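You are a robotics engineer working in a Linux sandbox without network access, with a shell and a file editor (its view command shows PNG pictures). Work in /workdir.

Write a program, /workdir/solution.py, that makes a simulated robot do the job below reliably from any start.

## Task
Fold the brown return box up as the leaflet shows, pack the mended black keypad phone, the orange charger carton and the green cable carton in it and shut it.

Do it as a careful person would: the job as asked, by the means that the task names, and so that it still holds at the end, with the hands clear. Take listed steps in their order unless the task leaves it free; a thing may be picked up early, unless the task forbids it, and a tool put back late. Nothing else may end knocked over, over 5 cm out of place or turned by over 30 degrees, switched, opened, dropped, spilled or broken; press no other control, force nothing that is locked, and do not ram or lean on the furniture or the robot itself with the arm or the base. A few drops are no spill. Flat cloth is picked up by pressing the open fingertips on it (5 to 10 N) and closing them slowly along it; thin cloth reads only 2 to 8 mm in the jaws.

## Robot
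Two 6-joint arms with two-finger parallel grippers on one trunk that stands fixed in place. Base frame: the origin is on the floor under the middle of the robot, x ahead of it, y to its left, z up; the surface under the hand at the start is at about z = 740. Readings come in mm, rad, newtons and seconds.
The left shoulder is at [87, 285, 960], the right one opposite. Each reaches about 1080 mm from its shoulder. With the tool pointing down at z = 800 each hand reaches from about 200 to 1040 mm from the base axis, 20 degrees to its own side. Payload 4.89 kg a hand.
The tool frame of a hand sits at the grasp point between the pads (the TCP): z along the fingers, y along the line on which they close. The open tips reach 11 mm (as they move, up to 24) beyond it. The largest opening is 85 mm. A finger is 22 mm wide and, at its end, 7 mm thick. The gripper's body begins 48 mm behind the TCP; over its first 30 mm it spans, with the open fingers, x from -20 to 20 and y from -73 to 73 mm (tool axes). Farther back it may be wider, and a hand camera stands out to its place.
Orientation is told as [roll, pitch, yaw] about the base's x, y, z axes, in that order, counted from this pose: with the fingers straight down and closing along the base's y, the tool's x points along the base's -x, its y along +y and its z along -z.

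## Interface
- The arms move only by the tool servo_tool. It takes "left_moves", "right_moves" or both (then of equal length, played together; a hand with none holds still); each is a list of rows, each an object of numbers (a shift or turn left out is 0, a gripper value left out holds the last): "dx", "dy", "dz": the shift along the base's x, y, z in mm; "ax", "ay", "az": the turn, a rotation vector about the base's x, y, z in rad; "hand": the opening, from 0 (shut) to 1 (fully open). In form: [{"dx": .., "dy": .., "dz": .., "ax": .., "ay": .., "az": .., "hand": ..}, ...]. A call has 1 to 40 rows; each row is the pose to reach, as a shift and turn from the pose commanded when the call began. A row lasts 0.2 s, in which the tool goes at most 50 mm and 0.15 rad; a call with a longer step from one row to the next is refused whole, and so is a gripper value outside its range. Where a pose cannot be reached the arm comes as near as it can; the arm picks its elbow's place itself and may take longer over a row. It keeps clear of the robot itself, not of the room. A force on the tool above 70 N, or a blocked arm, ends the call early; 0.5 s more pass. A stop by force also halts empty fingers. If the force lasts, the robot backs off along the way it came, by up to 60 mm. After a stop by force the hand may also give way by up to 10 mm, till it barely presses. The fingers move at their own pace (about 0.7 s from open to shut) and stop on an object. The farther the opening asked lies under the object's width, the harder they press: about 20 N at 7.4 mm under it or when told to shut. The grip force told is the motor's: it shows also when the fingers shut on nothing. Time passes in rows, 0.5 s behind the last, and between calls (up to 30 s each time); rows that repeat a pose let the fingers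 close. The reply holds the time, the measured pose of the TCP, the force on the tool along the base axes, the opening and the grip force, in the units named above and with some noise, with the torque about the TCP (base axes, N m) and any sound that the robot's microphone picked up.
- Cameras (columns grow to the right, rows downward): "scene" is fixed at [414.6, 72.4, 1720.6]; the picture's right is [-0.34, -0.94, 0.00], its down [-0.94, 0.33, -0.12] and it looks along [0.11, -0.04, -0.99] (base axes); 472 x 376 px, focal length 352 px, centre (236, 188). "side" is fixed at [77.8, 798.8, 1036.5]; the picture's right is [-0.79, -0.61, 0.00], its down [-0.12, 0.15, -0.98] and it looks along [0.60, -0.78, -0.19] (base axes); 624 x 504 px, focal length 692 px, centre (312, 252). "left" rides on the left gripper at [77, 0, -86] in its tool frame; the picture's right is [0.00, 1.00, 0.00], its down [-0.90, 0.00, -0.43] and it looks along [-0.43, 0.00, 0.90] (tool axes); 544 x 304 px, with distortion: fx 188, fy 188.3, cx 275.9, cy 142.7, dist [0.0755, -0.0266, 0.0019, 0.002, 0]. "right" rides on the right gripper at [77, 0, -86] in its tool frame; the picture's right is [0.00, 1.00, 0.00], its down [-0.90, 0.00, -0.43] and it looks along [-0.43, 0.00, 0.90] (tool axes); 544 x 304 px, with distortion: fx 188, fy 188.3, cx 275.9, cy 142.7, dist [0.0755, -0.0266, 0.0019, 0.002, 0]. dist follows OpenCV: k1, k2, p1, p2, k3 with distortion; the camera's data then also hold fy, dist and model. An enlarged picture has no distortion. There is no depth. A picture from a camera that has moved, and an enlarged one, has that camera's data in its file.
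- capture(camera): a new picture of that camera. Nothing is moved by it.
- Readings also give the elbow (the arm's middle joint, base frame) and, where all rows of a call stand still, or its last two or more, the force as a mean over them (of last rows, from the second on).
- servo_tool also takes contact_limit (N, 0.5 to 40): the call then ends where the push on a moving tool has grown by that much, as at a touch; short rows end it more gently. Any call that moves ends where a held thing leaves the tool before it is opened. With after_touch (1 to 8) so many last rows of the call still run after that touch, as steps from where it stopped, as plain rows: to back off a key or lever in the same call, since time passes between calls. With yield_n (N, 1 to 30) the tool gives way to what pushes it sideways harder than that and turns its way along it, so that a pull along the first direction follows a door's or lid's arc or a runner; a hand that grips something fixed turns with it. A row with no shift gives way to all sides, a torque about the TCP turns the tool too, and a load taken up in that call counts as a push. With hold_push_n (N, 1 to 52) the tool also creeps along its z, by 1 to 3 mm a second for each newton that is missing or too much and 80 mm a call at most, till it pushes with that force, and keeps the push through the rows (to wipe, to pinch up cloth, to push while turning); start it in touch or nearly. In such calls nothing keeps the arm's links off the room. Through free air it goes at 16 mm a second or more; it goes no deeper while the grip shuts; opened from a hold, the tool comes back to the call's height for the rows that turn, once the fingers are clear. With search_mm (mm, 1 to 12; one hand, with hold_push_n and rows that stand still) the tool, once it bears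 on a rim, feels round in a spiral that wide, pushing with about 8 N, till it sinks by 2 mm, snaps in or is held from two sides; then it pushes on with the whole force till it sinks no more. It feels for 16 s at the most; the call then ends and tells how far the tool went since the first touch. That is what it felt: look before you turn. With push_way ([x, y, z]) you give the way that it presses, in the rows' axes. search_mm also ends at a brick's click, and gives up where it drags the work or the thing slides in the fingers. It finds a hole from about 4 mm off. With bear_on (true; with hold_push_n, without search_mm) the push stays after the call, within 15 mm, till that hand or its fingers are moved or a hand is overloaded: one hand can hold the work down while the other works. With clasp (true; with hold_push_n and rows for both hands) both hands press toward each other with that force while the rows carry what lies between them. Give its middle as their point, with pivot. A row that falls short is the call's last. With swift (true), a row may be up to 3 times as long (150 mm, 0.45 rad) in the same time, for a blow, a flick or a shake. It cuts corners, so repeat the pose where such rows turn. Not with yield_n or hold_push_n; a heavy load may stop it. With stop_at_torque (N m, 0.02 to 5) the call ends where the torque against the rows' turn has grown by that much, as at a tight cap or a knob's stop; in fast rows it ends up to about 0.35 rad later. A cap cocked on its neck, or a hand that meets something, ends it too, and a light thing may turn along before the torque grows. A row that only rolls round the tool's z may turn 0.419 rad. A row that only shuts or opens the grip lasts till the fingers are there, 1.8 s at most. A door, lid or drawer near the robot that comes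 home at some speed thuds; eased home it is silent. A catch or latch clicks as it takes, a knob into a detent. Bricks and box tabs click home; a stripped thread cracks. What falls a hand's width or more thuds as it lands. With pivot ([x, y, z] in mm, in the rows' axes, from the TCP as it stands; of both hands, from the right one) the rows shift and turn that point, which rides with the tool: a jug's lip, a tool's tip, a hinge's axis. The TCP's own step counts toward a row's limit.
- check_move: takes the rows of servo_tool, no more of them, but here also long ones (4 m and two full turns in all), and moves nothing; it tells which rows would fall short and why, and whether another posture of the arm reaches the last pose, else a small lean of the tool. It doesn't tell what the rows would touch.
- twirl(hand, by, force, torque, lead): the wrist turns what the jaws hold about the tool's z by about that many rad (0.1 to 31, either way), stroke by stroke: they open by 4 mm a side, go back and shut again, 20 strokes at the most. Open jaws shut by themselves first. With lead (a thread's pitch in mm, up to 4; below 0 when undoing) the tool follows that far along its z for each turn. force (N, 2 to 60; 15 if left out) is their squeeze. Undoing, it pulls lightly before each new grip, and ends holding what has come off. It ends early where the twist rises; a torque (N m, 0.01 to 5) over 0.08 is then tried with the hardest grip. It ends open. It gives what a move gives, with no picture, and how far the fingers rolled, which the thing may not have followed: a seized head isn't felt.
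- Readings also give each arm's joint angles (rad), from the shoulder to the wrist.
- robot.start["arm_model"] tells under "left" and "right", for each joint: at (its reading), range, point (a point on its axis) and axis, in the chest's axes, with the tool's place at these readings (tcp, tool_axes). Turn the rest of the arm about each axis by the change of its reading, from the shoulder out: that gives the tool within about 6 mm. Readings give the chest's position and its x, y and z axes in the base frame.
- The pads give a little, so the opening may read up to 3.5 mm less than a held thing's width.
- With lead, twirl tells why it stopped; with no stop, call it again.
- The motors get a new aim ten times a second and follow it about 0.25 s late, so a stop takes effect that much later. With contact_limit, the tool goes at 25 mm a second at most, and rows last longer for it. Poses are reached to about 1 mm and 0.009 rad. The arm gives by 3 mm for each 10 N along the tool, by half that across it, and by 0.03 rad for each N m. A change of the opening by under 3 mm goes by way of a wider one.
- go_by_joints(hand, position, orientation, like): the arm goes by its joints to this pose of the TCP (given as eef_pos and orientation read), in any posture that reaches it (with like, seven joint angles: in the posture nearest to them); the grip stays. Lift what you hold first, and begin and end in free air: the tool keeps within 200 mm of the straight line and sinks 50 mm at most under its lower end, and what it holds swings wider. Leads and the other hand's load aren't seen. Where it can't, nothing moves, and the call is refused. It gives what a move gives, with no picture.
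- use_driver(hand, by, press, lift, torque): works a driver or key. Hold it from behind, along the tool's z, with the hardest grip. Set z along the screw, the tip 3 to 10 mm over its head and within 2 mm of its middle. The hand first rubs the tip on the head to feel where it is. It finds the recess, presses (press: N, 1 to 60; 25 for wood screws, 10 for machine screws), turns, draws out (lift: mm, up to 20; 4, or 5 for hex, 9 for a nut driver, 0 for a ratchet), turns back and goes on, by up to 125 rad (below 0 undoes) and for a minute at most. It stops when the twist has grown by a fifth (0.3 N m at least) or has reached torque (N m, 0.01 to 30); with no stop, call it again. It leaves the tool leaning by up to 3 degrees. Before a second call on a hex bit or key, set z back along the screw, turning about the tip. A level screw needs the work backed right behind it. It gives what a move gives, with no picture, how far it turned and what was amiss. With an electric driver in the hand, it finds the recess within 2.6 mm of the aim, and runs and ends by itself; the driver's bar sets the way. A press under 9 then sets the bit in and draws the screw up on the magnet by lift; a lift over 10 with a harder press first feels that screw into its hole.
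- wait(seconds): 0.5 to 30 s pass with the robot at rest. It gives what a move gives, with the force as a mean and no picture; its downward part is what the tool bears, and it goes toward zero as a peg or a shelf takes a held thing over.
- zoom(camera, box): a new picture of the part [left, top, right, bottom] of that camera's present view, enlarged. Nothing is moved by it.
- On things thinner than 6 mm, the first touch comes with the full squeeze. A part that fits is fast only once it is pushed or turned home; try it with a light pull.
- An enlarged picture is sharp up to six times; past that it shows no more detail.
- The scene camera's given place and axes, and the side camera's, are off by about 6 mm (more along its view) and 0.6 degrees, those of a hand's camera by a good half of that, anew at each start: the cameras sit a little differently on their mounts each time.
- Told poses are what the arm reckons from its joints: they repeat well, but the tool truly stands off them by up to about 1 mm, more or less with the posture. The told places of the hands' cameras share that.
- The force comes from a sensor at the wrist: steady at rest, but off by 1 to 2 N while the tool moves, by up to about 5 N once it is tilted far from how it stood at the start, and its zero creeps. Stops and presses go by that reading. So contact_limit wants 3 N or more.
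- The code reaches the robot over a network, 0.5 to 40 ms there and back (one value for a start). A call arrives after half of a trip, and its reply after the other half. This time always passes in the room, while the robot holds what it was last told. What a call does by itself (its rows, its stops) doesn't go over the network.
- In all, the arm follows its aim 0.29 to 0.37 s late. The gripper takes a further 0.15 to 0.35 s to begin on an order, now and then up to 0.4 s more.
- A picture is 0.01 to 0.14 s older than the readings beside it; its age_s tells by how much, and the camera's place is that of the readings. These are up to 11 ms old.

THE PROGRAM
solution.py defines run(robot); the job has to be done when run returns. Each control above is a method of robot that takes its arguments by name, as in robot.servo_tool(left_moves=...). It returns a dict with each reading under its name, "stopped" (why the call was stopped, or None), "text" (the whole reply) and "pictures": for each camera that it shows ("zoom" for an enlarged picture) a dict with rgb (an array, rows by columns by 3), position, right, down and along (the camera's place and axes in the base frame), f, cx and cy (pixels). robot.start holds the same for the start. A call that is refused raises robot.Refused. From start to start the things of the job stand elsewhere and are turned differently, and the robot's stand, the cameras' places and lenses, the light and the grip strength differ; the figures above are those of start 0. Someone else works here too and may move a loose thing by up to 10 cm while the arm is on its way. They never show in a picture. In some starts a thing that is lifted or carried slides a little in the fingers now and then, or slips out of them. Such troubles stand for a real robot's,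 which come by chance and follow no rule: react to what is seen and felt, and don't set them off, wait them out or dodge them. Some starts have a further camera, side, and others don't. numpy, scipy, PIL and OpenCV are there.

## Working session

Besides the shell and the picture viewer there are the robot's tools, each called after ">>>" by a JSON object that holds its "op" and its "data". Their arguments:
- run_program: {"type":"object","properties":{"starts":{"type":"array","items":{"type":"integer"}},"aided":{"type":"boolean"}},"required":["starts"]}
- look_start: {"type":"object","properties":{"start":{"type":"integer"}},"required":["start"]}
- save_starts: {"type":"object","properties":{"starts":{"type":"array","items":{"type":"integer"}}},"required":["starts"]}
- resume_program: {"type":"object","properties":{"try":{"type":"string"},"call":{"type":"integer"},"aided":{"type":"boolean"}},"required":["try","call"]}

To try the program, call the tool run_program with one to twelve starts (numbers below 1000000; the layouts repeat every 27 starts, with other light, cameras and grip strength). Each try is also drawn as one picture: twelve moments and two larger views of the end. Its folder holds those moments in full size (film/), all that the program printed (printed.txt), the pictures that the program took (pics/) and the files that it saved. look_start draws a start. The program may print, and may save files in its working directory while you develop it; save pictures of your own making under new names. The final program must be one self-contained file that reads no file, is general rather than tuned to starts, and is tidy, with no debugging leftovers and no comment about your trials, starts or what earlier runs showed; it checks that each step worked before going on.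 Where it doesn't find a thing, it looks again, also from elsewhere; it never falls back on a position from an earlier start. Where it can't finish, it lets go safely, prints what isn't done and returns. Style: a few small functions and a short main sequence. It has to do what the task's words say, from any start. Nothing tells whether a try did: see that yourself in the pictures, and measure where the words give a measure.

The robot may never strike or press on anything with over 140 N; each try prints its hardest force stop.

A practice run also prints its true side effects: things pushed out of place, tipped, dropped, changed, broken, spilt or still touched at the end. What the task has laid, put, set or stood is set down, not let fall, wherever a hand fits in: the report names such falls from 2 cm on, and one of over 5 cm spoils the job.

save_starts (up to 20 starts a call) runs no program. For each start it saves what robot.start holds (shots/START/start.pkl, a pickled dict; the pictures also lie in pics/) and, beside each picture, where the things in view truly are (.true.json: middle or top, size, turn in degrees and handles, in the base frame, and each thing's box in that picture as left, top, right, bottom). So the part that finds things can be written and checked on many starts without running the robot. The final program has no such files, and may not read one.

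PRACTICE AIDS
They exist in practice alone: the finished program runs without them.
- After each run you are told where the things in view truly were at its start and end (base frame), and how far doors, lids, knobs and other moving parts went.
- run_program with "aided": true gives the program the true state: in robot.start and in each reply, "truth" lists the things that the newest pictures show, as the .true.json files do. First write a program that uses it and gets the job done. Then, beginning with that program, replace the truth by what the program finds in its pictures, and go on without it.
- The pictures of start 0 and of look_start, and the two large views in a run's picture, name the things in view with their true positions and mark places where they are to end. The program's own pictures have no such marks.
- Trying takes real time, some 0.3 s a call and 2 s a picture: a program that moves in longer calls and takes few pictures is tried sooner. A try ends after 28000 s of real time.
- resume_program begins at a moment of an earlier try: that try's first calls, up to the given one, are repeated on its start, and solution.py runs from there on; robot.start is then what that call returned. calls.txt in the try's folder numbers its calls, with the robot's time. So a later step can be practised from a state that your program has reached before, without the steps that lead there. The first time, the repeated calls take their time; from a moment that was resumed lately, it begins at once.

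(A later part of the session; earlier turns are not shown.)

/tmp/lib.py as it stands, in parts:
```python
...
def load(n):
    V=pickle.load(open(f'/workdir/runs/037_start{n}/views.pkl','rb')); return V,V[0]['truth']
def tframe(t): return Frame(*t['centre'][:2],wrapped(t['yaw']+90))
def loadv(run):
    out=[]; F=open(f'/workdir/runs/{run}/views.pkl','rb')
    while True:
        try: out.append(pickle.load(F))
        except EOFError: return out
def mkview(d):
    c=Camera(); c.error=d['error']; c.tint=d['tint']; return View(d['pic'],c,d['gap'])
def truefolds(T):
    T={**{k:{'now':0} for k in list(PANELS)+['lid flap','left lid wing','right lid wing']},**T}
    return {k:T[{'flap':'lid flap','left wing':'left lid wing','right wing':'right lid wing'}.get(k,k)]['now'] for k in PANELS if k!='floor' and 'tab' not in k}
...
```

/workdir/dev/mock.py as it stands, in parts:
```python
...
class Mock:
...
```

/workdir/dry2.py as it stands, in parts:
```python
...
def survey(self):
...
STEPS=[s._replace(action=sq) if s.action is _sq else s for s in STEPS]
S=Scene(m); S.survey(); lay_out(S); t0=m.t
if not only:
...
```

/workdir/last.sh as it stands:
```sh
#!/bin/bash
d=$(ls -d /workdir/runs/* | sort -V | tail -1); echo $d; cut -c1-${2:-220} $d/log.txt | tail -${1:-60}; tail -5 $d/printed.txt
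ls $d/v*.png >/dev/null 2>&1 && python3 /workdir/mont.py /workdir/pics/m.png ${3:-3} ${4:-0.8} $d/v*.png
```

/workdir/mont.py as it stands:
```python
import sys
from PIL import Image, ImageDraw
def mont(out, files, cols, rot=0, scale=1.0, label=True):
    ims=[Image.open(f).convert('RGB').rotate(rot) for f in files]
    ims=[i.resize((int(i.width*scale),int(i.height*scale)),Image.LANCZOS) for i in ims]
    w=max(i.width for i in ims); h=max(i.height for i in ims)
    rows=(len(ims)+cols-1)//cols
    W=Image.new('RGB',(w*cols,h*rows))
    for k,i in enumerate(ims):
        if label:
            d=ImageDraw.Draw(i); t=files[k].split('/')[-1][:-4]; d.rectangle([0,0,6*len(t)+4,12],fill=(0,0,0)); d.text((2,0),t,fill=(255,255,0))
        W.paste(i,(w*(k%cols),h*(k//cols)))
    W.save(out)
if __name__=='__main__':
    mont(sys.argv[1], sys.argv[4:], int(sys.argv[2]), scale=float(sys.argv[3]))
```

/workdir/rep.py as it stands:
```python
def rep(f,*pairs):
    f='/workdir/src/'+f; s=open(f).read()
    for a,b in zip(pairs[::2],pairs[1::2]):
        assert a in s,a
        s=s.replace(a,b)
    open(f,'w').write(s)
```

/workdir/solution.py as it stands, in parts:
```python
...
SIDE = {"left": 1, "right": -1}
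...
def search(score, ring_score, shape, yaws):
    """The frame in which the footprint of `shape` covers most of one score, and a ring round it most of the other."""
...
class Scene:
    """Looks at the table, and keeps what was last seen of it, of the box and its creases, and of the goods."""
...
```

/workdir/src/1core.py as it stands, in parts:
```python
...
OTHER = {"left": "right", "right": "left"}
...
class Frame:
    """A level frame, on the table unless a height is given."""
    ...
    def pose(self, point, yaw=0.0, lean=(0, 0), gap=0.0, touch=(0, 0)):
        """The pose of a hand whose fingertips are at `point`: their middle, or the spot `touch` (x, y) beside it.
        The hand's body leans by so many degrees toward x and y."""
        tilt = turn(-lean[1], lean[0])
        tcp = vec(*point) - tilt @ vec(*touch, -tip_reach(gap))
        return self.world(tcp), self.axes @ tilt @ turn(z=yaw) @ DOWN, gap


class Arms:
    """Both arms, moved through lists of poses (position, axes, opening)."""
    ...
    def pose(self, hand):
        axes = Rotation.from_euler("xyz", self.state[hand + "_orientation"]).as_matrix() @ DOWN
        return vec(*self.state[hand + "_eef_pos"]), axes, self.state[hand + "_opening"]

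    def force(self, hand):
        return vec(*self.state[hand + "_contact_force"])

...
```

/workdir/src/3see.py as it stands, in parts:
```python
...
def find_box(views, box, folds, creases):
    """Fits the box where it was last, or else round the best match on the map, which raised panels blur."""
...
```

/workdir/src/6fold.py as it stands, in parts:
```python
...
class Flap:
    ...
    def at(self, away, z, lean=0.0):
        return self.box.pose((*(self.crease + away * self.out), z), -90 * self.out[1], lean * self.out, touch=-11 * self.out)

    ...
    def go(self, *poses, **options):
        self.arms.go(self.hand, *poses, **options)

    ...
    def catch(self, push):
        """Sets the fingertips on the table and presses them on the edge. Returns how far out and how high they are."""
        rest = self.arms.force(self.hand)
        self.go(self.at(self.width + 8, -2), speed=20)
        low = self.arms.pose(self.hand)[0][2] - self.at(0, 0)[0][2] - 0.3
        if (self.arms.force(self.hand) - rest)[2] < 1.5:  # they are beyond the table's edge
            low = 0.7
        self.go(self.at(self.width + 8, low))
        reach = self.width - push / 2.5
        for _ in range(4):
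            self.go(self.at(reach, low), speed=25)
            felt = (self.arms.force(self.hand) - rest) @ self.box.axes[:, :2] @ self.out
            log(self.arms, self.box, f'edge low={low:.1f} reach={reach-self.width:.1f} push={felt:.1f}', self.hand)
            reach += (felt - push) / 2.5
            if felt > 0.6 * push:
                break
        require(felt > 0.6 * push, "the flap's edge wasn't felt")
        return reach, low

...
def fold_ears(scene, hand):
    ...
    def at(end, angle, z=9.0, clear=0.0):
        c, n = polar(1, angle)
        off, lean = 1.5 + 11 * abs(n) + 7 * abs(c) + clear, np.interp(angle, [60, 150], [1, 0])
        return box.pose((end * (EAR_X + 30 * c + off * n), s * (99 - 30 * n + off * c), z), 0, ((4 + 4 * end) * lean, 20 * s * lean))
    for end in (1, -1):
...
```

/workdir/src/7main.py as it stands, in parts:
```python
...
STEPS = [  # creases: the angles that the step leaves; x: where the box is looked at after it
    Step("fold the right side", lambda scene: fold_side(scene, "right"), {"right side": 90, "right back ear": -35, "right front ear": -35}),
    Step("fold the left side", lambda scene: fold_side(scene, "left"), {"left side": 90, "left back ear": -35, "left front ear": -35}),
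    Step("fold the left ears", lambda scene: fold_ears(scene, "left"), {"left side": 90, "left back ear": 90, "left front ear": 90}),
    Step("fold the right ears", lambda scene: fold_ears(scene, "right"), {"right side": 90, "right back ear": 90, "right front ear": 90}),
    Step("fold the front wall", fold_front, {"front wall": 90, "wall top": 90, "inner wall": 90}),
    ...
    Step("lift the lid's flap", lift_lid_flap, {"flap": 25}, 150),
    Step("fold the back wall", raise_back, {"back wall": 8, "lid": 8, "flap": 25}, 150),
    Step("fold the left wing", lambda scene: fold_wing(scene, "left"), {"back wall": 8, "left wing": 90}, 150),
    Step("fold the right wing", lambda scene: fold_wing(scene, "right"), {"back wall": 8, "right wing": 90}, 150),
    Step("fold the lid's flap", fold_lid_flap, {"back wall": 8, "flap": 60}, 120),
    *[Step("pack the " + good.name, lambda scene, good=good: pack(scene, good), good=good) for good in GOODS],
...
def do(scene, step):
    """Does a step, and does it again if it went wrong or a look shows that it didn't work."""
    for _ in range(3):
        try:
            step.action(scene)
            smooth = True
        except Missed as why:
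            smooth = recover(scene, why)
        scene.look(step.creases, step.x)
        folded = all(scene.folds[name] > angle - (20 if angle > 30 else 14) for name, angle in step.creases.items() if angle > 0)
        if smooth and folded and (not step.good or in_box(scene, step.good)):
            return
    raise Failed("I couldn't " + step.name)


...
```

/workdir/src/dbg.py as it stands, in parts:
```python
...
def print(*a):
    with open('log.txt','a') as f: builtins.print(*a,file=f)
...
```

```bash
cd /workdir && cat > /tmp/f3.py <<'E'
exec(open('/tmp/lib.py').read())
V=loadv('038_start24')
def log_fit(box,folds,creases,share): L.append(round(float(share),2))
P={d['call']:V[i:i+2] for i,d in enumerate(V[:-1]) if d['hand']=='left' and V[i+1]['hand']=='right'}
for i,call in list(enumerate([31,49,67,84,101,126,137,163,175,193,211]))+[(14,319)]:
    ds=P[call]; d=ds[0]; views=[mkview(x) for x in ds]; box=tframe(d['truth']['brown return box']); folds=truefolds(d['truth']); L=[]
    st=STEPS[i]; f=find_box(views,box,{**folds,**st.creases},st.creases)
    print(st.name,L,f and {k:(f[1][k],round(folds[k])) for k in st.creases})
E
python3 /tmp/f3.py
```

```text
fold the right side [0.98] {'right side': (0, 0), 'right back ear': (0, 0), 'right front ear': (0, 0)}
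fold the left side [0.98] {'left side': (0, 0), 'left back ear': (0, 0), 'left front ear': (0, 0)}
fold the left ears [0.98] {'left side': (93, 90), 'left back ear': (-39, -38), 'left front ear': (-39, -38)}
fold the right ears [0.98] {'right side': (90, 90), 'right back ear': (-39, -37), 'right front ear': (-36, -37)}
fold the front wall [0.98] {'front wall': (0, 0), 'wall top': (-45, 0), 'inner wall': (60, 0)}
set the tray straight [0.97] {}
lift the lid's flap [0.96] {'flap': (3, 0)}
fold the back wall [0.96] {'back wall': (-6, 0), 'lid': (9, 0), 'flap': (18, 24)}
fold the left wing [0.96] {'back wall': (9, 10), 'left wing': (3, 0)}
fold the right wing [0.96] {'back wall': (12, 11), 'right wing': (-6, 0)}
fold the lid's flap [0.96] {'back wall': (12, 12), 'flap': (21, 25)}
shut the lid [0.9] {'back wall': (-45, 12), 'lid': (84, 1), 'flap': (90, 17)}
```

```bash
cd /workdir && cut -c1-260 runs/038_start19/log.txt | tail -22; cat dev/mock.py | head -80
```

```text
#56 t79 lifted: l e=[0.  0.9 0.7] F=[-0.3  3.2 -0.2] g=0.0/18N | [ 0.1 -0.2] -0 0 LS=55 RS=90 RFE=-37 RBE=-37
#59 t84 over 155: l e=[-0.3  1.7  5.3] F=[-2.2  9.4 15.3] g=0.0/18N | [ 0.1 -0.2] -0 0 LS=147 RS=90 LFE=-26 RFE=-37 LBE=-26 RBE=-37
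#60 t85 over 165: l e=[-0.2  1.1  6.8] F=[-3.9  6.3 17.4] g=0.0/18N | [ 0.1 -0.2] -0 0 LS=155 RS=90 LFE=-54 RFE=-37 LBE=-54 RBE=-37
   fit 0.97 [410.1 233.2] 0.2 err [0.1 0.2] 0.2 tilt 0 LS=90(90) LBE=-39(-39) LFE=-39(-39)
== 2 fold the left ears  call 67 t 95 real 187
#69 t100 hold: r e=[ 0.7  0.5 11.7] F=[-3.1 -0.6 25.9] g=0.0/18N | [-0.1 -0.2] -0 0 LS=90 RS=90 LFE=-39 RFE=-37 LBE=-39 RBE=-37
#72 t108 ear swept: l e=[-0.6 -1.2  0.2] F=[ 0.4 -1.2 -0.5] g=0.0/23N | [-1.1 -0.2] -0 0 LS=82 RS=90 LFE=-39 RFE=-37 LBE=170 RBE=-37
   SOUND left hand out of reach, approached as far as the arm can: row 4 (row 4: the arm would meet the robot's body; short by 9.0 mm and 0.0 rad)
trouble: a pose is out of reach
   fit 0.97 [409.4 233. ] 0.6 err [0.4 0. ] 0.6 tilt 0 LS=87(83) LBE=87(86) LFE=-42(-39)
#82 t124 hold: r e=[ 0.5  0.4 11.6] F=[-4.6 -4.4 26.2] g=0.0/18N | [-0.4 -0. ] -1 0 LS=83 RS=90 LFE=-39 RFE=-37 LBE=86 RBE=-37
#85 t132 ear swept: l e=[ 0.1 -0.6  0. ] F=[ 0.5 -1.4  0.1] g=0.0/24N | [ 0.6 -0. ] -1 0 LS=82 RS=90 LFE=-39 RFE=-37 LBE=171 RBE=-37
   SOUND left hand out of reach, approached as far as the arm can: row 4 (row 4: the arm would meet the robot's body; short by 16.0 mm and 0.0 rad)
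trouble: a pose is out of reach
   fit 0.96 [410.  233.5] 0.5 err [0.  0.5] 0.5 tilt 0 LS=87(82) LBE=90(90) LFE=-42(-39)
#95 t148 hold: r e=[ 1.1  0.4 11.6] F=[-2.  -2.9 25.4] g=0.0/19N | [-0.   0.5] -1 0 LS=82 RS=90 LFE=-39 RFE=-37 LBE=90 RBE=-37
#98 t157 ear swept: l e=[ 0.2  0.1 -0.4] F=[ 0.4 -0.7 -0.5] g=0.0/22N | [-0.   0.5] -1 0 LS=82 RS=90 LFE=-39 RFE=-37 LBE=172 RBE=-37
   SOUND left hand out of reach, approached as far as the arm can: row 4 (row 4: the arm would meet the robot's body; short by 14.0 mm and 0.0 rad)
trouble: a pose is out of reach
   fit 0.98 [410.  233.9] 0.5 err [0.  0.9] 0.5 tilt 0 LS=87(82) LBE=96(96) LFE=-39(-38)
not done: I couldn't fold the left ears
end: calls 106 t 167.8 real 340
"""Offline kinematic stand-in for the robot: reach, joint limits and clearances."""
import pickle, numpy as np, sys
from scipy.spatial.transform import Rotation as Rot
R0=np.diag([-1.,1,-1])
def tip_len(g): return float(np.interp(g,[0,20,40,60,85],[24,23.8,22,18.5,11]))
def seg(a,b,r,n=None):
    a=np.array(a,float); b=np.array(b,float); n=n or max(2,int(np.linalg.norm(b-a)/r*1.2)+1)
    return [[*(a+(b-a)*t),r] for t in np.linspace(0,1,n)]
def hand_spheres(g):
    t=tip_len(g); S=[]; k=g/85
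    for s in (-1,1):
        for x in (-7,0,7): S+=seg((x,s*(g/2+4),t-4),(x,s*(g/2+4),t-34),4)
        for x in (-7,7):
            S+=seg((x,s*(g/2+9),t-36),(x,s*(g/2+25.5),t-51),6.5)
            S+=seg((x,s*(g/2+25.5),t-51),(x,s*(55.5+6.6*k),-64-24*k),6.5)
        for x in (-13,0,13): S+=seg((x,s*(g/2+7.5),t-44.5),(x,s*13,-77),6.5)
        S+=seg((0,s*(55.5+6.6*k),-64-24*k),(0,s*30,-84),9)
        S+=seg((0,s*14,-95),(0,s*14,-110),29)
    S+=seg((0,0,-112),(0,0,-190),43)
    S+=[[82,0,-97,21]]+seg((75,0,-105),(40,0,-130),8)+[[-50,0,-125,20]]
    return np.array(S)
class Arm:
    def __init__(s,m,chest):
        s.idx=[0,1,3,4,5,6]; s.at=np.array(m['at'])[s.idx]; s.rng=np.array(m['range'])[s.idx]
        s.P=np.array(m['point'])[s.idx]+chest; s.A=np.array(m['axis'])[s.idx]; s.A/=np.linalg.norm(s.A,axis=1)[:,None]
        s.tcp=np.array(m['tcp'])+chest; s.R=np.array(m['tool_axes']).T; s.q=s.at.copy()
    def fk(s,q):
        R=np.eye(3); t=np.zeros(3); P=[];A=[]
        for i in range(6):
            p=R@s.P[i]+t; a=R@s.A[i]; P.append(p); A.append(a)
            Q=Rot.from_rotvec(a*(q[i]-s.at[i])).as_matrix(); R=Q@R; t=Q@(t-p)+p
        return R@s.tcp+t,R@s.R,np.array(P),np.array(A)
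    def ik(s,p,R):
        q=s.q.copy()
        for _ in range(30):
            x,Q,P,A=s.fk(q); e=np.r_[p-x,300*Rot.from_matrix(R@Q.T).as_rotvec()]
            if np.abs(e).max()<0.05: break
            J=np.r_[np.cross(A,x-P).T,300*A.T]
            q=np.clip(q+np.clip(np.linalg.solve(J.T@J+25*np.eye(6),J.T@e),-.3,.3),*s.rng.T)
        s.q=q; return np.abs(e).max()
    def spheres(s,g):
        x,R,P,A=s.fk(s.q); H=hand_spheres(g); H=np.c_[H[:,:3]@R.T+x,H[:,3]]
        w2=x-R[:,2]*242; z=R[:,2]; a=(P[4]-w2)/np.linalg.norm(P[4]-w2); b=(P[4]-P[3])/np.linalg.norm(P[4]-P[3])
        L=seg(w2+z*45,w2-z*25,43)+seg(w2,P[4]+a*25,43)+seg(P[4],P[3]-b*20,45)+seg(P[3],P[2],45)+seg(P[2],P[2]+b*130,60)+seg(P[2]+b*135,P[1],58)
        return H,np.array(L)
def gap(A,B):
    D=np.linalg.norm(A[:,None,:3]-B[None,:,:3],axis=2)-A[:,None,3]-B[None,:,3]
    i,j=np.unravel_index(D.argmin(),D.shape); return D[i,j],A[i,:3]
class Refused(Exception): pass
class Mock:
    Refused=Refused
    def __init__(s,n,truth=None,verbose=True):
        s.start=pickle.load(open(f'/workdir/shots/{n}/start.pkl','rb')); s.t=0; s.calls=0; s.verbose=verbose
        if truth: s.start['truth']=truth
        ch=np.array(s.start['chest position']); s.arm={h:Arm(s.start['arm_model'][h],ch) for h in ('left','right')}
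        s.cmd={h:(np.array(s.start[h+'_eef_pos']),R0.copy()) for h in s.arm}; s.g={h:85. for h in s.arm}
        s.extra=None; s.tag=''; s.worst=(1e9,'')
    def reply(s,stopped=None):
        r=dict(stopped=stopped,t=s.t,text='',pictures={})
        for h,(p,R) in s.cmd.items():
            r[h+'_eef_pos']=list(p); r[h+'_orientation']=list(Rot.from_matrix(R@R0.T).as_euler('xyz')); r[h+'_contact_force']=[0,0,0]
            r[h+'_wrist_torque']=[0,0,0]; r[h+'_opening']=s.g[h]; r[h+'_grip_force']=0; r[h+'_joint angles']=list(np.insert(s.arm[h].q,2,0))
        return r
    def servo_tool(s,left_moves=None,right_moves=None,contact_limit=None,swift=False,**kw):
        mv={h:m for h,m in (('left',left_moves),('right',right_moves)) if m}; c0=dict(s.cmd); s.calls+=1
        n=len(next(iter(mv.values()))); assert n<=40 and all(len(m)==n for m in mv.values())
        mg=(1e9,0); low=1e9; err=0; stopped=None; ex=(1e9,'')
        for i in range(n):
            dt=0.2
            for h,m in mv.items():
                r=m[i]; p=c0[h][0]+[r.get(k,0) for k in('dx','dy','dz')]; R=Rot.from_rotvec([r.get(k,0) for k in('ax','ay','az')]).as_matrix()@c0[h][1]
                d=np.linalg.norm(p-s.cmd[h][0]); rv=Rot.from_matrix(R@s.cmd[h][1].T).as_rotvec(); a=np.linalg.norm(rv); k=3 if swift else 1
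                roll=d<1e-6 and np.linalg.norm(np.cross(rv,R[:,2]))<1e-6
                if d>50*k+1e-6 or a>(0.419 if roll else 0.15*k)+1e-6: raise Refused(f'step {d} {a}')
                if contact_limit: dt=max(dt,d/25)
                if 'hand' in r: s.g[h]=r['hand']*85
                s.cmd[h]=(p,R); err=max(err,s.arm[h].ik(p,R))
            s.t+=dt
            S={h:s.arm[h].spheres(s.g[h]) for h in s.arm}
            g=gap(np.r_[S['left'][0],S['left'][1]],np.r_[S['right'][0],S['right'][1]])
```

```bash
cd /workdir && ls shots; for n in $(seq 0 26); do (python3 dry2.py $n lay 2>&1 | grep "table" | cut -c1-120) & if (( n % 4 == 3 )); then wait; fi; done; wait; nproc
```

```text
0
1
10
11
12
13
14
15
16
17
18
19
2
20
21
22
23
24
25
26
3
4
5
6
7
8
9
0 table [ 330. -162.] [1017.  414.] work [525. 229.] x-xf 195.0 tray 130.0 yaw 36
1 table [ 330. -210.] [1017.  366.] work [525. 181.] x-xf 195.0 tray 130.0 yaw 26
2 table [ 234. -309.] [948. 273.] work [430.  88.] x-xf 196.0 tray 196.0 yaw 21
3 table [ 327. -264.] [1017.  321.] work [522. 136.] x-xf 195.0 tray 130.0 yaw 175
4 table [ 324. -200.] [1044.  380.] work [519. 195.] x-xf 195.0 tray 130.0 yaw -13
5 table [ 375. -312.] [1017.  285.] work [570. 100.] x-xf 195.0 tray 130.0 yaw 36
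7 table [ 219. -216.] [960. 375.] work [430. 190.] x-xf 211.0 tray 199.0 yaw -19
6 table [ 279. -213.] [993. 366.] work [474. 181.] x-xf 195.0 tray 151.0 yaw 8
9 table [ 177. -261.] [888. 324.] work [407. 139.] x-xf 230.0 tray 203.0 yaw 2
11 table [ 325. -360.] [1045.  220.] work [520.  35.] x-xf 195.0 tray 130.0 yaw -23
8 table [ 375. -363.] [1017.  228.] work [522.  43.] x-xf 147.0 tray 109.0 yaw -66
10 table [ 225. -171.] [936. 435.] work [430. 250.] x-xf 205.0 tray 205.0 yaw 118
15 table [ 375. -160.] [1095.  420.] work [570. 235.] x-xf 195.0 tray 130.0 yaw 14
13 table [ 324. -310.] [1044.  270.] work [519.  85.] x-xf 195.0 tray 130.0 yaw -8
14 table [ 228. -267.] [948. 324.] work [430. 139.] x-xf 202.0 tray 193.0 yaw 54
12 table [ 324. -372.] [1017.  222.] work [519.  37.] x-xf 195.0 tray 130.0 yaw 107
19 table [ 183. -159.] [894. 414.] work [413. 229.] x-xf 230.0 tray 209.0 yaw 4
16 table [ 228. -210.] [948. 370.] work [430. 185.] x-xf 202.0 tray 178.0 yaw 55
18 table [ 381. -210.] [1017.  372.] work [576. 187.] x-xf 195.0 tray 130.0 yaw 9
17 table [ 321. -210.] [1017.  387.] work [516. 202.] x-xf 195.0 tray 130.0 yaw -154
22 table [ 324. -260.] [1044.  320.] work [519. 135.] x-xf 195.0 tray 130.0 yaw 8
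21 table [ 375. -360.] [1095.  220.] work [570.  35.] x-xf 195.0 tray 130.0 yaw 21
23 table [ 228. -160.] [948. 420.] work [430. 235.] x-xf 202.0 tray 178.0 yaw 154
20 table [ 325. -160.] [1045.  420.] work [520. 235.] x-xf 195.0 tray 130.0 yaw 140
26 table [ 276. -310.] [996. 270.] work [471.  85.] x-xf 195.0 tray 154.0 yaw 53
24 table [ 372. -315.] [1017.  264.] work [567.  79.] x-xf 195.0 tray 130.0 yaw -5
25 table [ 228. -260.] [948. 320.] work [430. 135.] x-xf 202.0 tray 178.0 yaw 63
2
```

```bash
cd /workdir && python3 - <<'E'
from rep import rep
rep('7main.py','''{"back wall": 8, "lid": 8, "flap": 25}''','''{"back wall": 11, "flap": 25}''',
'{"back wall": 8, "left wing": 90}','{"left wing": 90}','{"back wall": 8, "right wing": 90}','{"right wing": 90}','{"back wall": 8, "flap": 60}','{"flap": 60}',
'''angle - (20 if angle > 30 else 14) for name''','''max(angle - 20, angle / 2) for name''')
rep('6fold.py','''        rest = self.arms.force(self.hand)
        self.go(self.at(self.width + 8, -2), speed=20)
        low = self.arms.pose(self.hand)[0][2] - self.at(0, 0)[0][2] - 0.3
        if (self.arms.force(self.hand) - rest)[2] < 1.5:  # they are beyond the table's edge
            low = 0.7
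''','''        rest = self.arms.force(self.hand)
        self.go(self.at(self.width + 8, -3), speed=20)
        low = max(self.arms.pose(self.hand)[0][2] - self.at(0, 0)[0][2] - 0.3, -1.5)  # they may be beyond the table's edge
''')
E
grep -h "edge low" runs/038_start*/log.txt | cut -c1-150; sed -n 80,120p dev/mock.py
```

```text
#37 t45 edge low=-0.5 reach=-3.2 push=9.9: r e=[-0.6 -3.1  0.5] F=[-1.4 -9.4  0.4] g=0.0/18N | [ 0.  -0.6] -0 0 
#55 t76 edge low=-0.6 reach=-3.2 push=10.6: l e=[-0.5  2.9  0.5] F=[-0.5 10.3  1.8] g=0.0/18N | [ 0.1 -0.2] -0 0 RS=90 RFE=-37 RBE=-37
#37 t46 edge low=-0.1 reach=-3.2 push=6.8: r e=[ 0.2 -2.7  0.7] F=[ 0.6 -7.1 -0.2] g=0.0/31N | [0.8 0.2] -0 0 
#55 t74 edge low=-0.5 reach=-3.2 push=10.2: l e=[-0.7  3.7  0.7] F=[-1.4 10.   1.5] g=0.0/31N | [0.8 1. ] -0 0 RS=90 RFE=-37 RBE=-37
#107 t174 edge low=-0.2 reach=-2.4 push=3.8: r e=[-1.2 -0.7  0.6] F=[-3.2  0.1  1.5] g=0.0/31N | [0.6 0.9] 0 0 LS=91 RS=91 LFE=84 RFE=86 LBE=86 RBE=87
#143 t230 edge low=0.7 reach=-4.0 push=10.4: l e=[3.3 1.  2.4] F=[10.8  2.6 -0.3] g=0.0/31N | [ 0.2 -1.8] 1 0 LS=90 RS=90 LBE=86 RBE=87 IW=92 FL=3
#156 t250 edge low=-0.2 reach=-4.0 push=9.7: l e=[3.4 0.8 2.2] F=[ 9.7  2.3 -0.1] g=0.0/31N | [ 0.8 -1.7] 1 0 LS=90 RS=90 LBE=86 RBE=87 IW=92 FL=6
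#181 t296 edge low=-0.6 reach=-2.8 push=8.7: l e=[-0.3  2.9  0.7] F=[0.4 8.4 0.4] g=0.0/31N | [2.6 0. ] -0 10 LS=90 RS=90 RFE=90 LBE=86 RBE=87 IW=92 B
#199 t326 edge low=-0.5 reach=-2.8 push=7.2: r e=[-0.  -3.   0.5] F=[ 1.6 -6.6  2.1] g=0.0/31N | [3.3 0.7] -0 11 LS=90 RS=90 LFE=90 LBE=86 RBE=87 IW=9
            g=gap(np.r_[S['left'][0],S['left'][1]],np.r_[S['right'][0],S['right'][1]])
            if g[0]<mg[0]: mg=g
            for h in mv:
                A=np.r_[S[h][0],S[h][1]]; big=A[A[:,3]>4.5]; low=min(low,(big[:,2]-big[:,3]).min()-740)
                if s.extra:
                    e=s.extra(A)
                    if e[0]<ex[0]: ex=e
                if contact_limit and (A[:,2]-A[:,3]).min()<740.4 and mv[h][-1].get('dz',0)<-1: stopped='touch'
            if stopped: break
        s.t+=0.5
        if mg[0]<s.worst[0]: s.worst=(mg[0],s.tag)
        lim=min(min((a.q-a.rng[:,0]).min(),(a.rng[:,1]-a.q).min()) for a in s.arm.values())
        flag=(' HANDS' if mg[0]<10 else '')+(' REACH' if err>1 else '')+(' LOW' if low<6 else '')+(' LIMIT' if lim<0.1 else '')+(' THING' if ex[0]<3 else '')
        if s.verbose or flag: print(f'{s.calls:3d} t={s.t:5.1f} {s.tag:22s} {"".join(h[0] for h in mv):2s} n={n:2d} gap={mg[0]:4.0f} low={low:4.0f} lim={lim:.2f} j={[(int(np.minimum(a.q-a.rng[:,0],a.rng[:,1]-a.q).argmin()),round(float(np.minimum(a.q-a.rng[:,0],a.rng[:,1]-a.q).min()),2)) for a in s.arm.values()]} err={err:.0f}'+(f' ex={ex[0]:.0f} {ex[1]}' if s.extra else '')+flag)
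        return s.reply(stopped)
    def wait(s,seconds): s.t+=seconds; return s.reply()
    def capture(s,camera): return dict(stopped=None,text='',pictures={camera:s.start['pictures'][camera]})
    def zoom(s,camera,box): return dict(stopped=None,text='',pictures={'zoom':s.start['pictures'][camera]})
```

```bash
cd /workdir && python3 - <<'E'
s=open('dry2.py').read()
s=s.replace("S=Scene(m); S.survey()","""REC=[]
_steps=Mock.servo_tool
def rec(s,**k):
    c0=dict(s.cmd); mv={h:k.get(h+'_moves') for h in SIDE}; n=len(mv['left'] or mv['right'])
    for i in sorted({*range(2,n,3),n-1}):
        REC.append((s.tag+f' c{s.calls}',{h:c0[h] if not r else (c0[h][0]+[r[i][a] for a in('dx','dy','dz')],Rotation.from_rotvec([r[i][a] for a in('ax','ay','az')]).as_matrix()@c0[h][1]) for h,r in mv.items()}))
    return _steps(s,**k)
Mock.servo_tool=rec
S=Scene(m); S.survey()""")
s+="pickle.dump(REC,open(f'/workdir/dev/rec{n}.pkl','wb'))\n"
open('dry2.py','w').write(s)
E
cat > dev/probe.py <<'E'
import pickle,time,numpy as np,re
from scipy.spatial.transform import Rotation as R
DOWN=np.diag([-1.,1,-1]); np.set_printoptions(precision=0,suppress=True)
def run(robot):
    P0={h:np.array(robot.start[h+'_eef_pos']) for h in('left','right')}; f=open('log.txt','w'); t0=time.time()
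    def row(h,pose): return dict(zip(('dx','dy','dz','ax','ay','az'),map(float,[*(pose[0]-P0[h]),*R.from_matrix(pose[1]@DOWN.T).as_rotvec()])))
    for n in LAYOUTS:
        rec=pickle.load(open(f'/workdir/dev/rec{n}.pkl','rb')); i=0; N=40; seen=set()
        while i<len(rec):
            part=rec[i:i+N]
            try: r=robot.check_move(**{h+'_moves':[row(h,p[h]) for _,p in part] for h in P0})
            except robot.Refused as e:
                if N>5: N=N*2//3; continue
                print(n,i,'refused',e,file=f); i+=N; continue
            t=r['text']
            if i==0 and n==LAYOUTS[0]: print(t,file=f)
            if 'short' in t.replace('no row would fall short','') :
                print(n,i,t[:500].replace('\n',' | '),file=f)
                for k in sorted(set(map(int,re.findall(r'row (\d+)',t))))[:3]: print('      ',k,part[k-1][0],*[(h[0],p[0]) for h,p in part[k-1][1].items()],file=f)
            i+=N; N=40
        print(n,'done',round(time.time()-t0),file=f,flush=True)
E
time (for n in 19 9; do python3 dry2.py $n | tail -3 & done; wait); (cat dev/probe.py; echo "LAYOUTS=[19,9]") > solution.py
```

```text
9 table [ 177. -261.] [888. 324.] work [407. 139.] x-xf 230.0 tray 203.0 yaw 2
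  carry 1 [362. 128.] 2.0 -> [407. 139.] 0.0
  time 26 395 calls 236 worst gap 14 after front down
19 table [ 183. -159.] [894. 414.] work [413. 229.] x-xf 230.0 tray 209.0 yaw 4
  carry 1 [334. 181.] 4.0 -> [413. 229.] 0.0
  time 27 393 calls 236 worst gap 14 after front down
real	0m7.995s
user	0m14.821s
sys	0m0.420s
```

>>> {"op": "run_program", "data": {"starts": [19]}}

```text
start 19: the program ran to its end; ended at 1 s after 26 calls; force stops 0; side effects: none; picture: runs/039_start19/film.png
truly, at the start (base frame, mm): brown return box middle [334.0, 181.0, 741.0], turned -86.0 degrees; mended black keypad phone middle [463.0, -78.0, 748.0], turned -87.0 degrees; brown return box inside top [336.0, 181.0, 743.0], turned -86.0 degrees; orange charger carton middle [356.0, -49.0, 752.0], turned -34.0 degrees; green cable carton middle [575.0, -94.0, 749.0], turned 37.0 degrees; green bench cloth middle [524.0, -326.0, 765.0], its own corners [[444.0, -311.0, 755.0], [441.0, -386.0, 745.0], [488.0, -369.0, 767.0], [549.0, -216.0, 741.0]], 22% lying open; box folding leaflet middle [799.0, 136.0, 873.0], turned -90.0 degrees; brown return box lid flap middle [574.0, 200.0, 741.0], turned to 0.0 degrees (shut 90.0, open 0.0); brown return box left lid wing middle [493.0, 303.0, 741.0], turned to 0.0 degrees (shut 90.0, open 0.0); brown return box lid middle [499.0, 194.0, 741.0], turned to -0.0 degrees (shut 90.0, open 0.0); small white spray middle [468.0, -505.0, 798.0], turned -90.0 degrees; brown return box left back ear middle [409.0, 307.0, 741.0], turned to 0.0 degrees (shut 90.0, open 0.0); brown return box back wall middle [419.0, 188.0, 741.0], turned to -0.0 degrees (shut 90.0, open 0.0); brown return box right lid wing middle [510.0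, 85.0, 741.0], turned to 0.0 degrees (shut 90.0, open 0.0); caddy leaflet middle [782.0, -630.0, 873.0], turned -90.0 degrees; yellow polishing cloth middle [303.0, -322.0, 760.0], its own corners [[377.0, -271.0, 741.0], [360.0, -364.0, 743.0], [238.0, -398.0, 741.0], [324.0, -259.0, 750.0]], 24% lying open
truly, at the end (base frame, mm): brown return box middle [334.0, 181.0, 741.0], turned -86.0 degrees; mended black keypad phone middle [463.0, -78.0, 748.0], turned -87.0 degrees; brown return box inside top [336.0, 181.0, 743.0], turned -86.0 degrees; orange charger carton middle [356.0, -49.0, 752.0], turned -34.0 degrees; green cable carton middle [575.0, -94.0, 749.0], turned 37.0 degrees; green bench cloth middle [524.0, -326.0, 765.0], its own corners [[444.0, -311.0, 755.0], [441.0, -386.0, 745.0], [488.0, -369.0, 767.0], [549.0, -216.0, 741.0]], 22% lying open; box folding leaflet middle [799.0, 136.0, 873.0], turned -90.0 degrees; brown return box lid flap middle [574.0, 200.0, 741.0], turned to 0.0 degrees (shut 90.0, open 0.0); brown return box left lid wing middle [493.0, 303.0, 741.0], turned to 0.0 degrees (shut 90.0, open 0.0); brown return box lid middle [499.0, 194.0, 741.0], turned to -0.0 degrees (shut 90.0, open 0.0); small white spray middle [468.0, -505.0, 798.0], turned -90.0 degrees; brown return box left back ear middle [409.0, 307.0, 741.0], turned to 0.0 degrees (shut 90.0, open 0.0); brown return box back wall middle [419.0, 188.0, 741.0], turned to -0.0 degrees (shut 90.0, open 0.0); brown return box right lid wing middle [510.0, 85.0, 741.0], turned to 0.0 degrees (shut 90.0, open 0.0); caddy leaflet middle [782.0, -630.0, 873.0], turned -90.0 degrees; yellow polishing cloth middle [303.0, -322.0, 760.0], its own corners [[377.0, -271.0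, 741.0], [360.0, -364.0, 743.0], [238.0, -398.0, 741.0], [324.0, -259.0, 750.0]], 24% lying open
truly, parts that move: brown return box lid flap turns from 90 (shut) to 0 (open) degrees: 0 at the start, 0 to 0 on the way, 0 at the end; brown return box left lid wing turns from 90 (shut) to 0 (open) degrees: 0 at the start, 0 to 0 on the way, 0 at the end; brown return box lid turns from 90 (shut) to 0 (open) degrees: -0 at the start, -0 to -0 on the way, -0 at the end; brown return box left back ear turns from 90 (shut) to 0 (open) degrees: 0 at the start, 0 to 0 on the way, 0 at the end; brown return box back wall turns from 90 (shut) to 0 (open) degrees: -0 at the start, -0 to -0 on the way, -0 at the end; brown return box right lid wing turns from 90 (shut) to 0 (open) degrees: 0 at the start, 0 to 0 on the way, 0 at the end
```

```bash
cd /workdir && ./last.sh 40 520
```

```text
/workdir/runs/039_start19
every row is in reach
19 80 left hand would fall short: row 33, 34, 35 (row 33: the arm would meet the robot's body; short by 19.0 mm and 0.0 rad; another posture of the arm reaches the last pose)
       33 after ear swept c54 ('l', array([325., 365., 772.])) ('r', array([413., 179., 757.]))
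19 done 10
9 80 left hand would fall short: row 30, 31, 32 (row 30: the arm would meet the robot's body; short by 15.0 mm and 0.0 rad; another posture of the arm reaches the last pose)
       30 after ear swept c54 ('l', array([319., 303., 792.])) ('r', array([407.,  89., 757.]))
9 done 19
```

```bash
cd /workdir && cat src/1core.py > solution.py && cat >> solution.py <<'E'
import re
def run(robot):
    A=Arms(robot); f=open('log.txt','w'); F=Frame(0,0)
    for hand,ys in (('left',(200,300,400)),('right',(-100,0,100))):
     s=SIDE[hand]
     for y in ys:
      for z in (9,90):
        out=f'{hand} y{y} z{z}: '
        for yaw,lean in ((0,(0,0)),(0,(0,10)),(0,(0,20)),(0,(8,20)),(0,(15,20)),(-90,(0,20)),(90,(0,20))):
            xs=list(range(420,190,-10))
            rows=[A.row(hand,F.pose((x,y,z),yaw*s,(lean[0],lean[1]*s))) for x in xs]
            far=[A.row(OTHER[hand],F.pose((600,-500*s,200)))]*len(xs)
            t=robot.check_move(**{hand+'_moves':rows,OTHER[hand]+'_moves':far})['text']; m=re.search(r'row (\d+)',t)
            out+=f' {yaw},{lean}:{xs[int(m[1])-1] if m else "-"}'
        print(out,file=f)
E
```

```text
(no output)
```

>>> {"op": "run_program", "data": {"starts": [19], "aided": true}}

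```text
start 19: the program ran to its end; ended at 2 s after 84 calls; force stops 0; side effects: none; picture: runs/040_start19/film.png
truly, at the start (base frame, mm): brown return box middle [334.0, 181.0, 741.0], turned -86.0 degrees; mended black keypad phone middle [463.0, -78.0, 748.0], turned -87.0 degrees; brown return box inside top [336.0, 181.0, 743.0], turned -86.0 degrees; orange charger carton middle [356.0, -49.0, 752.0], turned -34.0 degrees; green cable carton middle [575.0, -94.0, 749.0], turned 37.0 degrees; green bench cloth middle [524.0, -326.0, 765.0], its own corners [[444.0, -311.0, 755.0], [441.0, -386.0, 745.0], [488.0, -369.0, 767.0], [549.0, -216.0, 741.0]], 22% lying open; box folding leaflet middle [799.0, 136.0, 873.0], turned -90.0 degrees; brown return box lid flap middle [574.0, 200.0, 741.0], turned to 0.0 degrees (shut 90.0, open 0.0); brown return box left lid wing middle [493.0, 303.0, 741.0], turned to 0.0 degrees (shut 90.0, open 0.0); brown return box lid middle [499.0, 194.0, 741.0], turned to -0.0 degrees (shut 90.0, open 0.0); small white spray middle [468.0, -505.0, 798.0], turned -90.0 degrees; brown return box left back ear middle [409.0, 307.0, 741.0], turned to 0.0 degrees (shut 90.0, open 0.0); brown return box back wall middle [419.0, 188.0, 741.0], turned to -0.0 degrees (shut 90.0, open 0.0); brown return box right lid wing middle [510.0, 85.0, 741.0], turned to 0.0 degrees (shut 90.0, open 0.0); caddy leaflet middle [782.0, -630.0, 873.0], turned -90.0 degrees; yellow polishing cloth middle [303.0, -322.0, 760.0], its own corners [[377.0, -271.0, 741.0], [360.0, -364.0, 743.0], [238.0, -398.0, 741.0], [324.0, -259.0, 750.0]], 24% lying open
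truly, at the end (base frame, mm): brown return box middle [334.0, 181.0, 741.0], turned -86.0 degrees; mended black keypad phone middle [463.0, -78.0, 748.0], turned -87.0 degrees; brown return box inside top [336.0, 181.0, 743.0], turned -86.0 degrees; orange charger carton middle [356.0, -49.0, 752.0], turned -34.0 degrees; green cable carton middle [575.0, -94.0, 749.0], turned 37.0 degrees; green bench cloth middle [524.0, -326.0, 765.0], its own corners [[444.0, -311.0, 755.0], [441.0, -386.0, 745.0], [488.0, -369.0, 767.0], [549.0, -216.0, 741.0]], 22% lying open; box folding leaflet middle [799.0, 136.0, 873.0], turned -90.0 degrees; brown return box lid flap middle [574.0, 200.0, 741.0], turned to 0.0 degrees (shut 90.0, open 0.0); brown return box left lid wing middle [493.0, 303.0, 741.0], turned to 0.0 degrees (shut 90.0, open 0.0); brown return box lid middle [499.0, 194.0, 741.0], turned to -0.0 degrees (shut 90.0, open 0.0); small white spray middle [468.0, -505.0, 798.0], turned -90.0 degrees; brown return box left back ear middle [409.0, 307.0, 741.0], turned to 0.0 degrees (shut 90.0, open 0.0); brown return box back wall middle [419.0, 188.0, 741.0], turned to -0.0 degrees (shut 90.0, open 0.0); brown return box right lid wing middle [510.0, 85.0, 741.0], turned to 0.0 degrees (shut 90.0, open 0.0); caddy leaflet middle [782.0, -630.0, 873.0], turned -90.0 degrees; yellow polishing cloth middle [303.0, -322.0, 760.0], its own corners [[377.0, -271.0, 741.0], [360.0, -364.0, 743.0], [238.0, -398.0, 741.0], [324.0, -259.0, 750.0]], 24% lying open
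truly, parts that move: brown return box lid flap turns from 90 (shut) to 0 (open) degrees: 0 at the start, 0 to 0 on the way, 0 at the end; brown return box left lid wing turns from 90 (shut) to 0 (open) degrees: 0 at the start, 0 to 0 on the way, 0 at the end; brown return box lid turns from 90 (shut) to 0 (open) degrees: -0 at the start, -0 to -0 on the way, -0 at the end; brown return box left back ear turns from 90 (shut) to 0 (open) degrees: 0 at the start, 0 to 0 on the way, 0 at the end; brown return box back wall turns from 90 (shut) to 0 (open) degrees: -0 at the start, -0 to -0 on the way, -0 at the end; brown return box right lid wing turns from 90 (shut) to 0 (open) degrees: 0 at the start, 0 to 0 on the way, 0 at the end
```

```bash
cd /workdir && ./last.sh 40 520
```

```text
/workdir/runs/040_start19
left y200 z9:  0,(0, 0):210 0,(0, 10):260 0,(0, 20):300 0,(8, 20):260 0,(15, 20):220 -90,(0, 20):300 90,(0, 20):300
left y200 z90:  0,(0, 0):- 0,(0, 10):200 0,(0, 20):250 0,(8, 20):220 0,(15, 20):200 -90,(0, 20):250 90,(0, 20):250
left y300 z9:  0,(0, 0):300 0,(0, 10):310 0,(0, 20):320 0,(8, 20):280 0,(15, 20):250 -90,(0, 20):320 90,(0, 20):330
left y300 z90:  0,(0, 0):250 0,(0, 10):270 0,(0, 20):290 0,(8, 20):270 0,(15, 20):250 -90,(0, 20):270 90,(0, 20):270
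left y400 z9:  0,(0, 0):320 0,(0, 10):320 0,(0, 20):310 0,(8, 20):270 0,(15, 20):240 -90,(0, 20):310 90,(0, 20):310
left y400 z90:  0,(0, 0):270 0,(0, 10):270 0,(0, 20):270 0,(8, 20):240 0,(15, 20):220 -90,(0, 20):260 90,(0, 20):260
right y-100 z9:  0,(0, 0):- 0,(0, 10):- 0,(0, 20):220 0,(8, 20):- 0,(15, 20):- -90,(0, 20):220 90,(0, 20):220
right y-100 z90:  0,(0, 0):- 0,(0, 10):- 0,(0, 20):- 0,(8, 20):- 0,(15, 20):- -90,(0, 20):- 90,(0, 20):-
right y0 z9:  0,(0, 0):- 0,(0, 10):- 0,(0, 20):- 0,(8, 20):- 0,(15, 20):- -90,(0, 20):220 90,(0, 20):220
right y0 z90:  0,(0, 0):- 0,(0, 10):- 0,(0, 20):- 0,(8, 20):- 0,(15, 20):- -90,(0, 20):- 90,(0, 20):-
right y100 z9:  0,(0, 0):- 0,(0, 10):- 0,(0, 20):- 0,(8, 20):- 0,(15, 20):- -90,(0, 20):220 90,(0, 20):220
right y100 z90:  0,(0, 0):- 0,(0, 10):- 0,(0, 20):- 0,(8, 20):- 0,(15, 20):- -90,(0, 20):- 90,(0, 20):-
```

```bash
cd /workdir && python3 - <<'E'
from rep import rep
rep('6fold.py','((4 + 4 * end) * lean, 20 * s * lean)','((7 + end) * lean, 20 * s * lean)')
E
for n in $(seq 0 26); do (python3 dry2.py $n 2>&1 | grep -v "table\|carry\|park" | cut -c1-150 | sed "s/^/$n/") & if (( n % 2 == 1 )); then wait; fi; done; wait
(sed 's/\*(pose\[0\]-P0\[h\])/*(pose[0]-P0[h]+(SH,0,0))/' dev/probe.py; echo "LAYOUTS=list(range(27)); SH=-10") > solution.py
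```

```text
0  time 43 416 calls 246 worst gap 14 after front down
1  time 44 416 calls 245 worst gap 14 after front down
2  time 43 410 calls 245 worst gap 14 after front down
3  time 64 433 calls 253 worst gap 14 after front down
5  time 28 397 calls 236 worst gap 14 after front down
4  time 27 400 calls 237 worst gap 14 after front down
6  time 27 395 calls 236 worst gap 14 after front down
7  time 43 414 calls 245 worst gap 14 after front down
9  time 26 395 calls 236 worst gap 14 after front down
8  time 47 417 calls 245 worst gap 14 after front down
11  time 42 415 calls 245 worst gap 14 after front down
10  time 49 423 calls 245 worst gap 14 fold the front wall
13  time 42 406 calls 245 worst gap 14 after front down
12  time 48 419 calls 244 worst gap 14 after front down
14 17 t= 35.1 after set down         lr n= 2 gap= 192 low=  35 lim=0.10 j=[(2, 0.1), (1, 1.14)] err=0 ex=128 [578. 108. 750.] LIMIT
14  time 46 420 calls 247 worst gap 14 after front down
15  time 26 399 calls 236 worst gap 14 after front down
16  time 29 398 calls 236 worst gap 14 after front down
17  time 65 438 calls 253 worst gap 14 after front down
18  time 26 400 calls 238 worst gap 14 after front down
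19  time 27 393 calls 236 worst gap 14 after front down
21  time 42 415 calls 246 worst gap 14 after front down
20  time 80 447 calls 262 worst gap 14 after front down
23  9 t= 21.7                        r  n= 1 gap= 351 low=  33 lim=0.59 j=[(2, 0.59), (1, 0.99)] err=0 ex=1 [720.  81. 747.] THING
23  time 65 434 calls 253 worst gap 14 after front down
22  time 27 392 calls 236 worst gap 14 after front down
24  time 26 398 calls 236 worst gap 14 after front down
25  time 59 427 calls 254 worst gap 14 after front down
26  time 28 394 calls 236 worst gap 14 after front down
```

>>> {"op": "run_program", "data": {"starts": [0], "aided": true}}

```text
start 0: the program ran to its end; ended at 5 s after 370 calls; force stops 0; side effects: none; picture: runs/041_start0/film.png
truly, at the start (base frame, mm): brown return box middle [541.0, 148.0, 741.0], turned -54.0 degrees; mended black keypad phone middle [458.0, -68.0, 748.0], turned -104.0 degrees; brown return box inside top [542.0, 149.0, 743.0], turned -54.0 degrees; orange charger carton middle [733.0, 21.0, 752.0], turned 122.0 degrees; green cable carton middle [641.0, -94.0, 749.0], turned 99.0 degrees; brown return box left lid wing middle [611.0, 335.0, 741.0], turned to 0.0 degrees (shut 90.0, open 0.0); brown return box lid flap middle [735.0, 291.0, 741.0], turned to 0.0 degrees (shut 90.0, open 0.0); brown return box lid middle [674.0, 246.0, 741.0], turned to -0.0 degrees (shut 90.0, open 0.0); brown return box left back ear middle [538.0, 295.0, 741.0], turned to 0.0 degrees (shut 90.0, open 0.0); brown return box back wall middle [609.0, 198.0, 741.0], turned to -0.0 degrees (shut 90.0, open 0.0); green bench cloth middle [674.0, -326.0, 765.0], its own corners [[594.0, -311.0, 755.0], [591.0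, -386.0, 745.0], [638.0, -369.0, 767.0], [699.0, -216.0, 741.0]], 22% lying open; brown return box right lid wing middle [741.0, 160.0, 741.0], turned to 0.0 degrees (shut 90.0, open 0.0); brown return box left side middle [469.0, 244.0, 741.0], turned to 0.0 degrees (shut 90.0, open 0.0); teal port panel middle [657.0, 687.0, 760.0], turned -90.0 degrees; brown return box right front ear middle [542.0, -1.0, 741.0], turned to -0.0 degrees (shut 90.0, open 0.0); brown return box right side middle [612.0, 51.0, 741.0], turned to 0.0 degrees (shut 90.0, open 0.0)
truly, at the end (base frame, mm): brown return box middle [541.0, 148.0, 741.0], turned -54.0 degrees; mended black keypad phone middle [458.0, -68.0, 748.0], turned -104.0 degrees; brown return box inside top [542.0, 149.0, 743.0], turned -54.0 degrees; orange charger carton middle [733.0, 21.0, 752.0], turned 122.0 degrees; green cable carton middle [641.0, -94.0, 749.0], turned 99.0 degrees; brown return box left lid wing middle [611.0, 335.0, 741.0], turned to 0.0 degrees (shut 90.0, open 0.0); brown return box lid flap middle [735.0, 291.0, 741.0], turned to 0.0 degrees (shut 90.0, open 0.0); brown return box lid middle [674.0, 246.0, 741.0], turned to -0.0 degrees (shut 90.0, open 0.0); brown return box left back ear middle [538.0, 295.0, 741.0], turned to 0.0 degrees (shut 90.0, open 0.0); brown return box back wall middle [609.0, 198.0, 741.0], turned to -0.0 degrees (shut 90.0, open 0.0); green bench cloth middle [674.0, -326.0, 765.0], its own corners [[594.0, -311.0, 755.0], [591.0, -386.0, 745.0], [638.0, -369.0, 767.0], [699.0, -216.0, 741.0]], 22% lying open; brown return box right lid wing middle [741.0, 160.0, 741.0], turned to 0.0 degrees (shut 90.0, open 0.0); brown return box left side middle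 [469.0, 244.0, 741.0], turned to 0.0 degrees (shut 90.0, open 0.0); teal port panel middle [657.0, 687.0, 760.0], turned -90.0 degrees; brown return box right front ear middle [542.0, -1.0, 741.0], turned to -0.0 degrees (shut 90.0, open 0.0); brown return box right side middle [612.0, 51.0, 741.0], turned to 0.0 degrees (shut 90.0, open 0.0)
truly, parts that move: brown return box left lid wing turns from 90 (shut) to 0 (open) degrees: 0 at the start, 0 to 0 on the way, 0 at the end; brown return box lid flap turns from 90 (shut) to 0 (open) degrees: 0 at the start, 0 to 0 on the way, 0 at the end; brown return box lid turns from 90 (shut) to 0 (open) degrees: -0 at the start, -0 to -0 on the way, -0 at the end; brown return box left back ear turns from 90 (shut) to 0 (open) degrees: 0 at the start, 0 to 0 on the way, 0 at the end; brown return box back wall turns from 90 (shut) to 0 (open) degrees: -0 at the start, -0 to -0 on the way, -0 at the end; brown return box right lid wing turns from 90 (shut) to 0 (open) degrees: 0 at the start, 0 to 0 on the way, 0 at the end; brown return box left side turns from 90 (shut) to 0 (open) degrees: 0 at the start, 0 to 0 on the way, 0 at the end; brown return box right front ear turns from 90 (shut) to 0 (open) degrees: -0 at the start, -0 to -0 on the way, -0 at the end
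```

```bash
cd /workdir && ./last.sh 80 320 | grep -v " done"
```

```text
/workdir/runs/041_start0
every row is in reach
10 200 left hand would fall short: row 7 (row 7: the arm would meet the other arm; short by 14.0 mm and 0.0 rad; another posture of the arm reaches the last pose)
       7 fold the front wall c84 ('l', array([453., 251., 753.])) ('r', array([249., 226., 854.]))
14 40 left hand would fall short: row 5 (row 5: the arm would meet the robot's body; short by 5.0 mm and 0.0 rad; another posture of the arm reaches the last pose)
       5 after set down c16 ('l', array([310., 293., 770.])) ('r', array([570., 104., 770.]))
```

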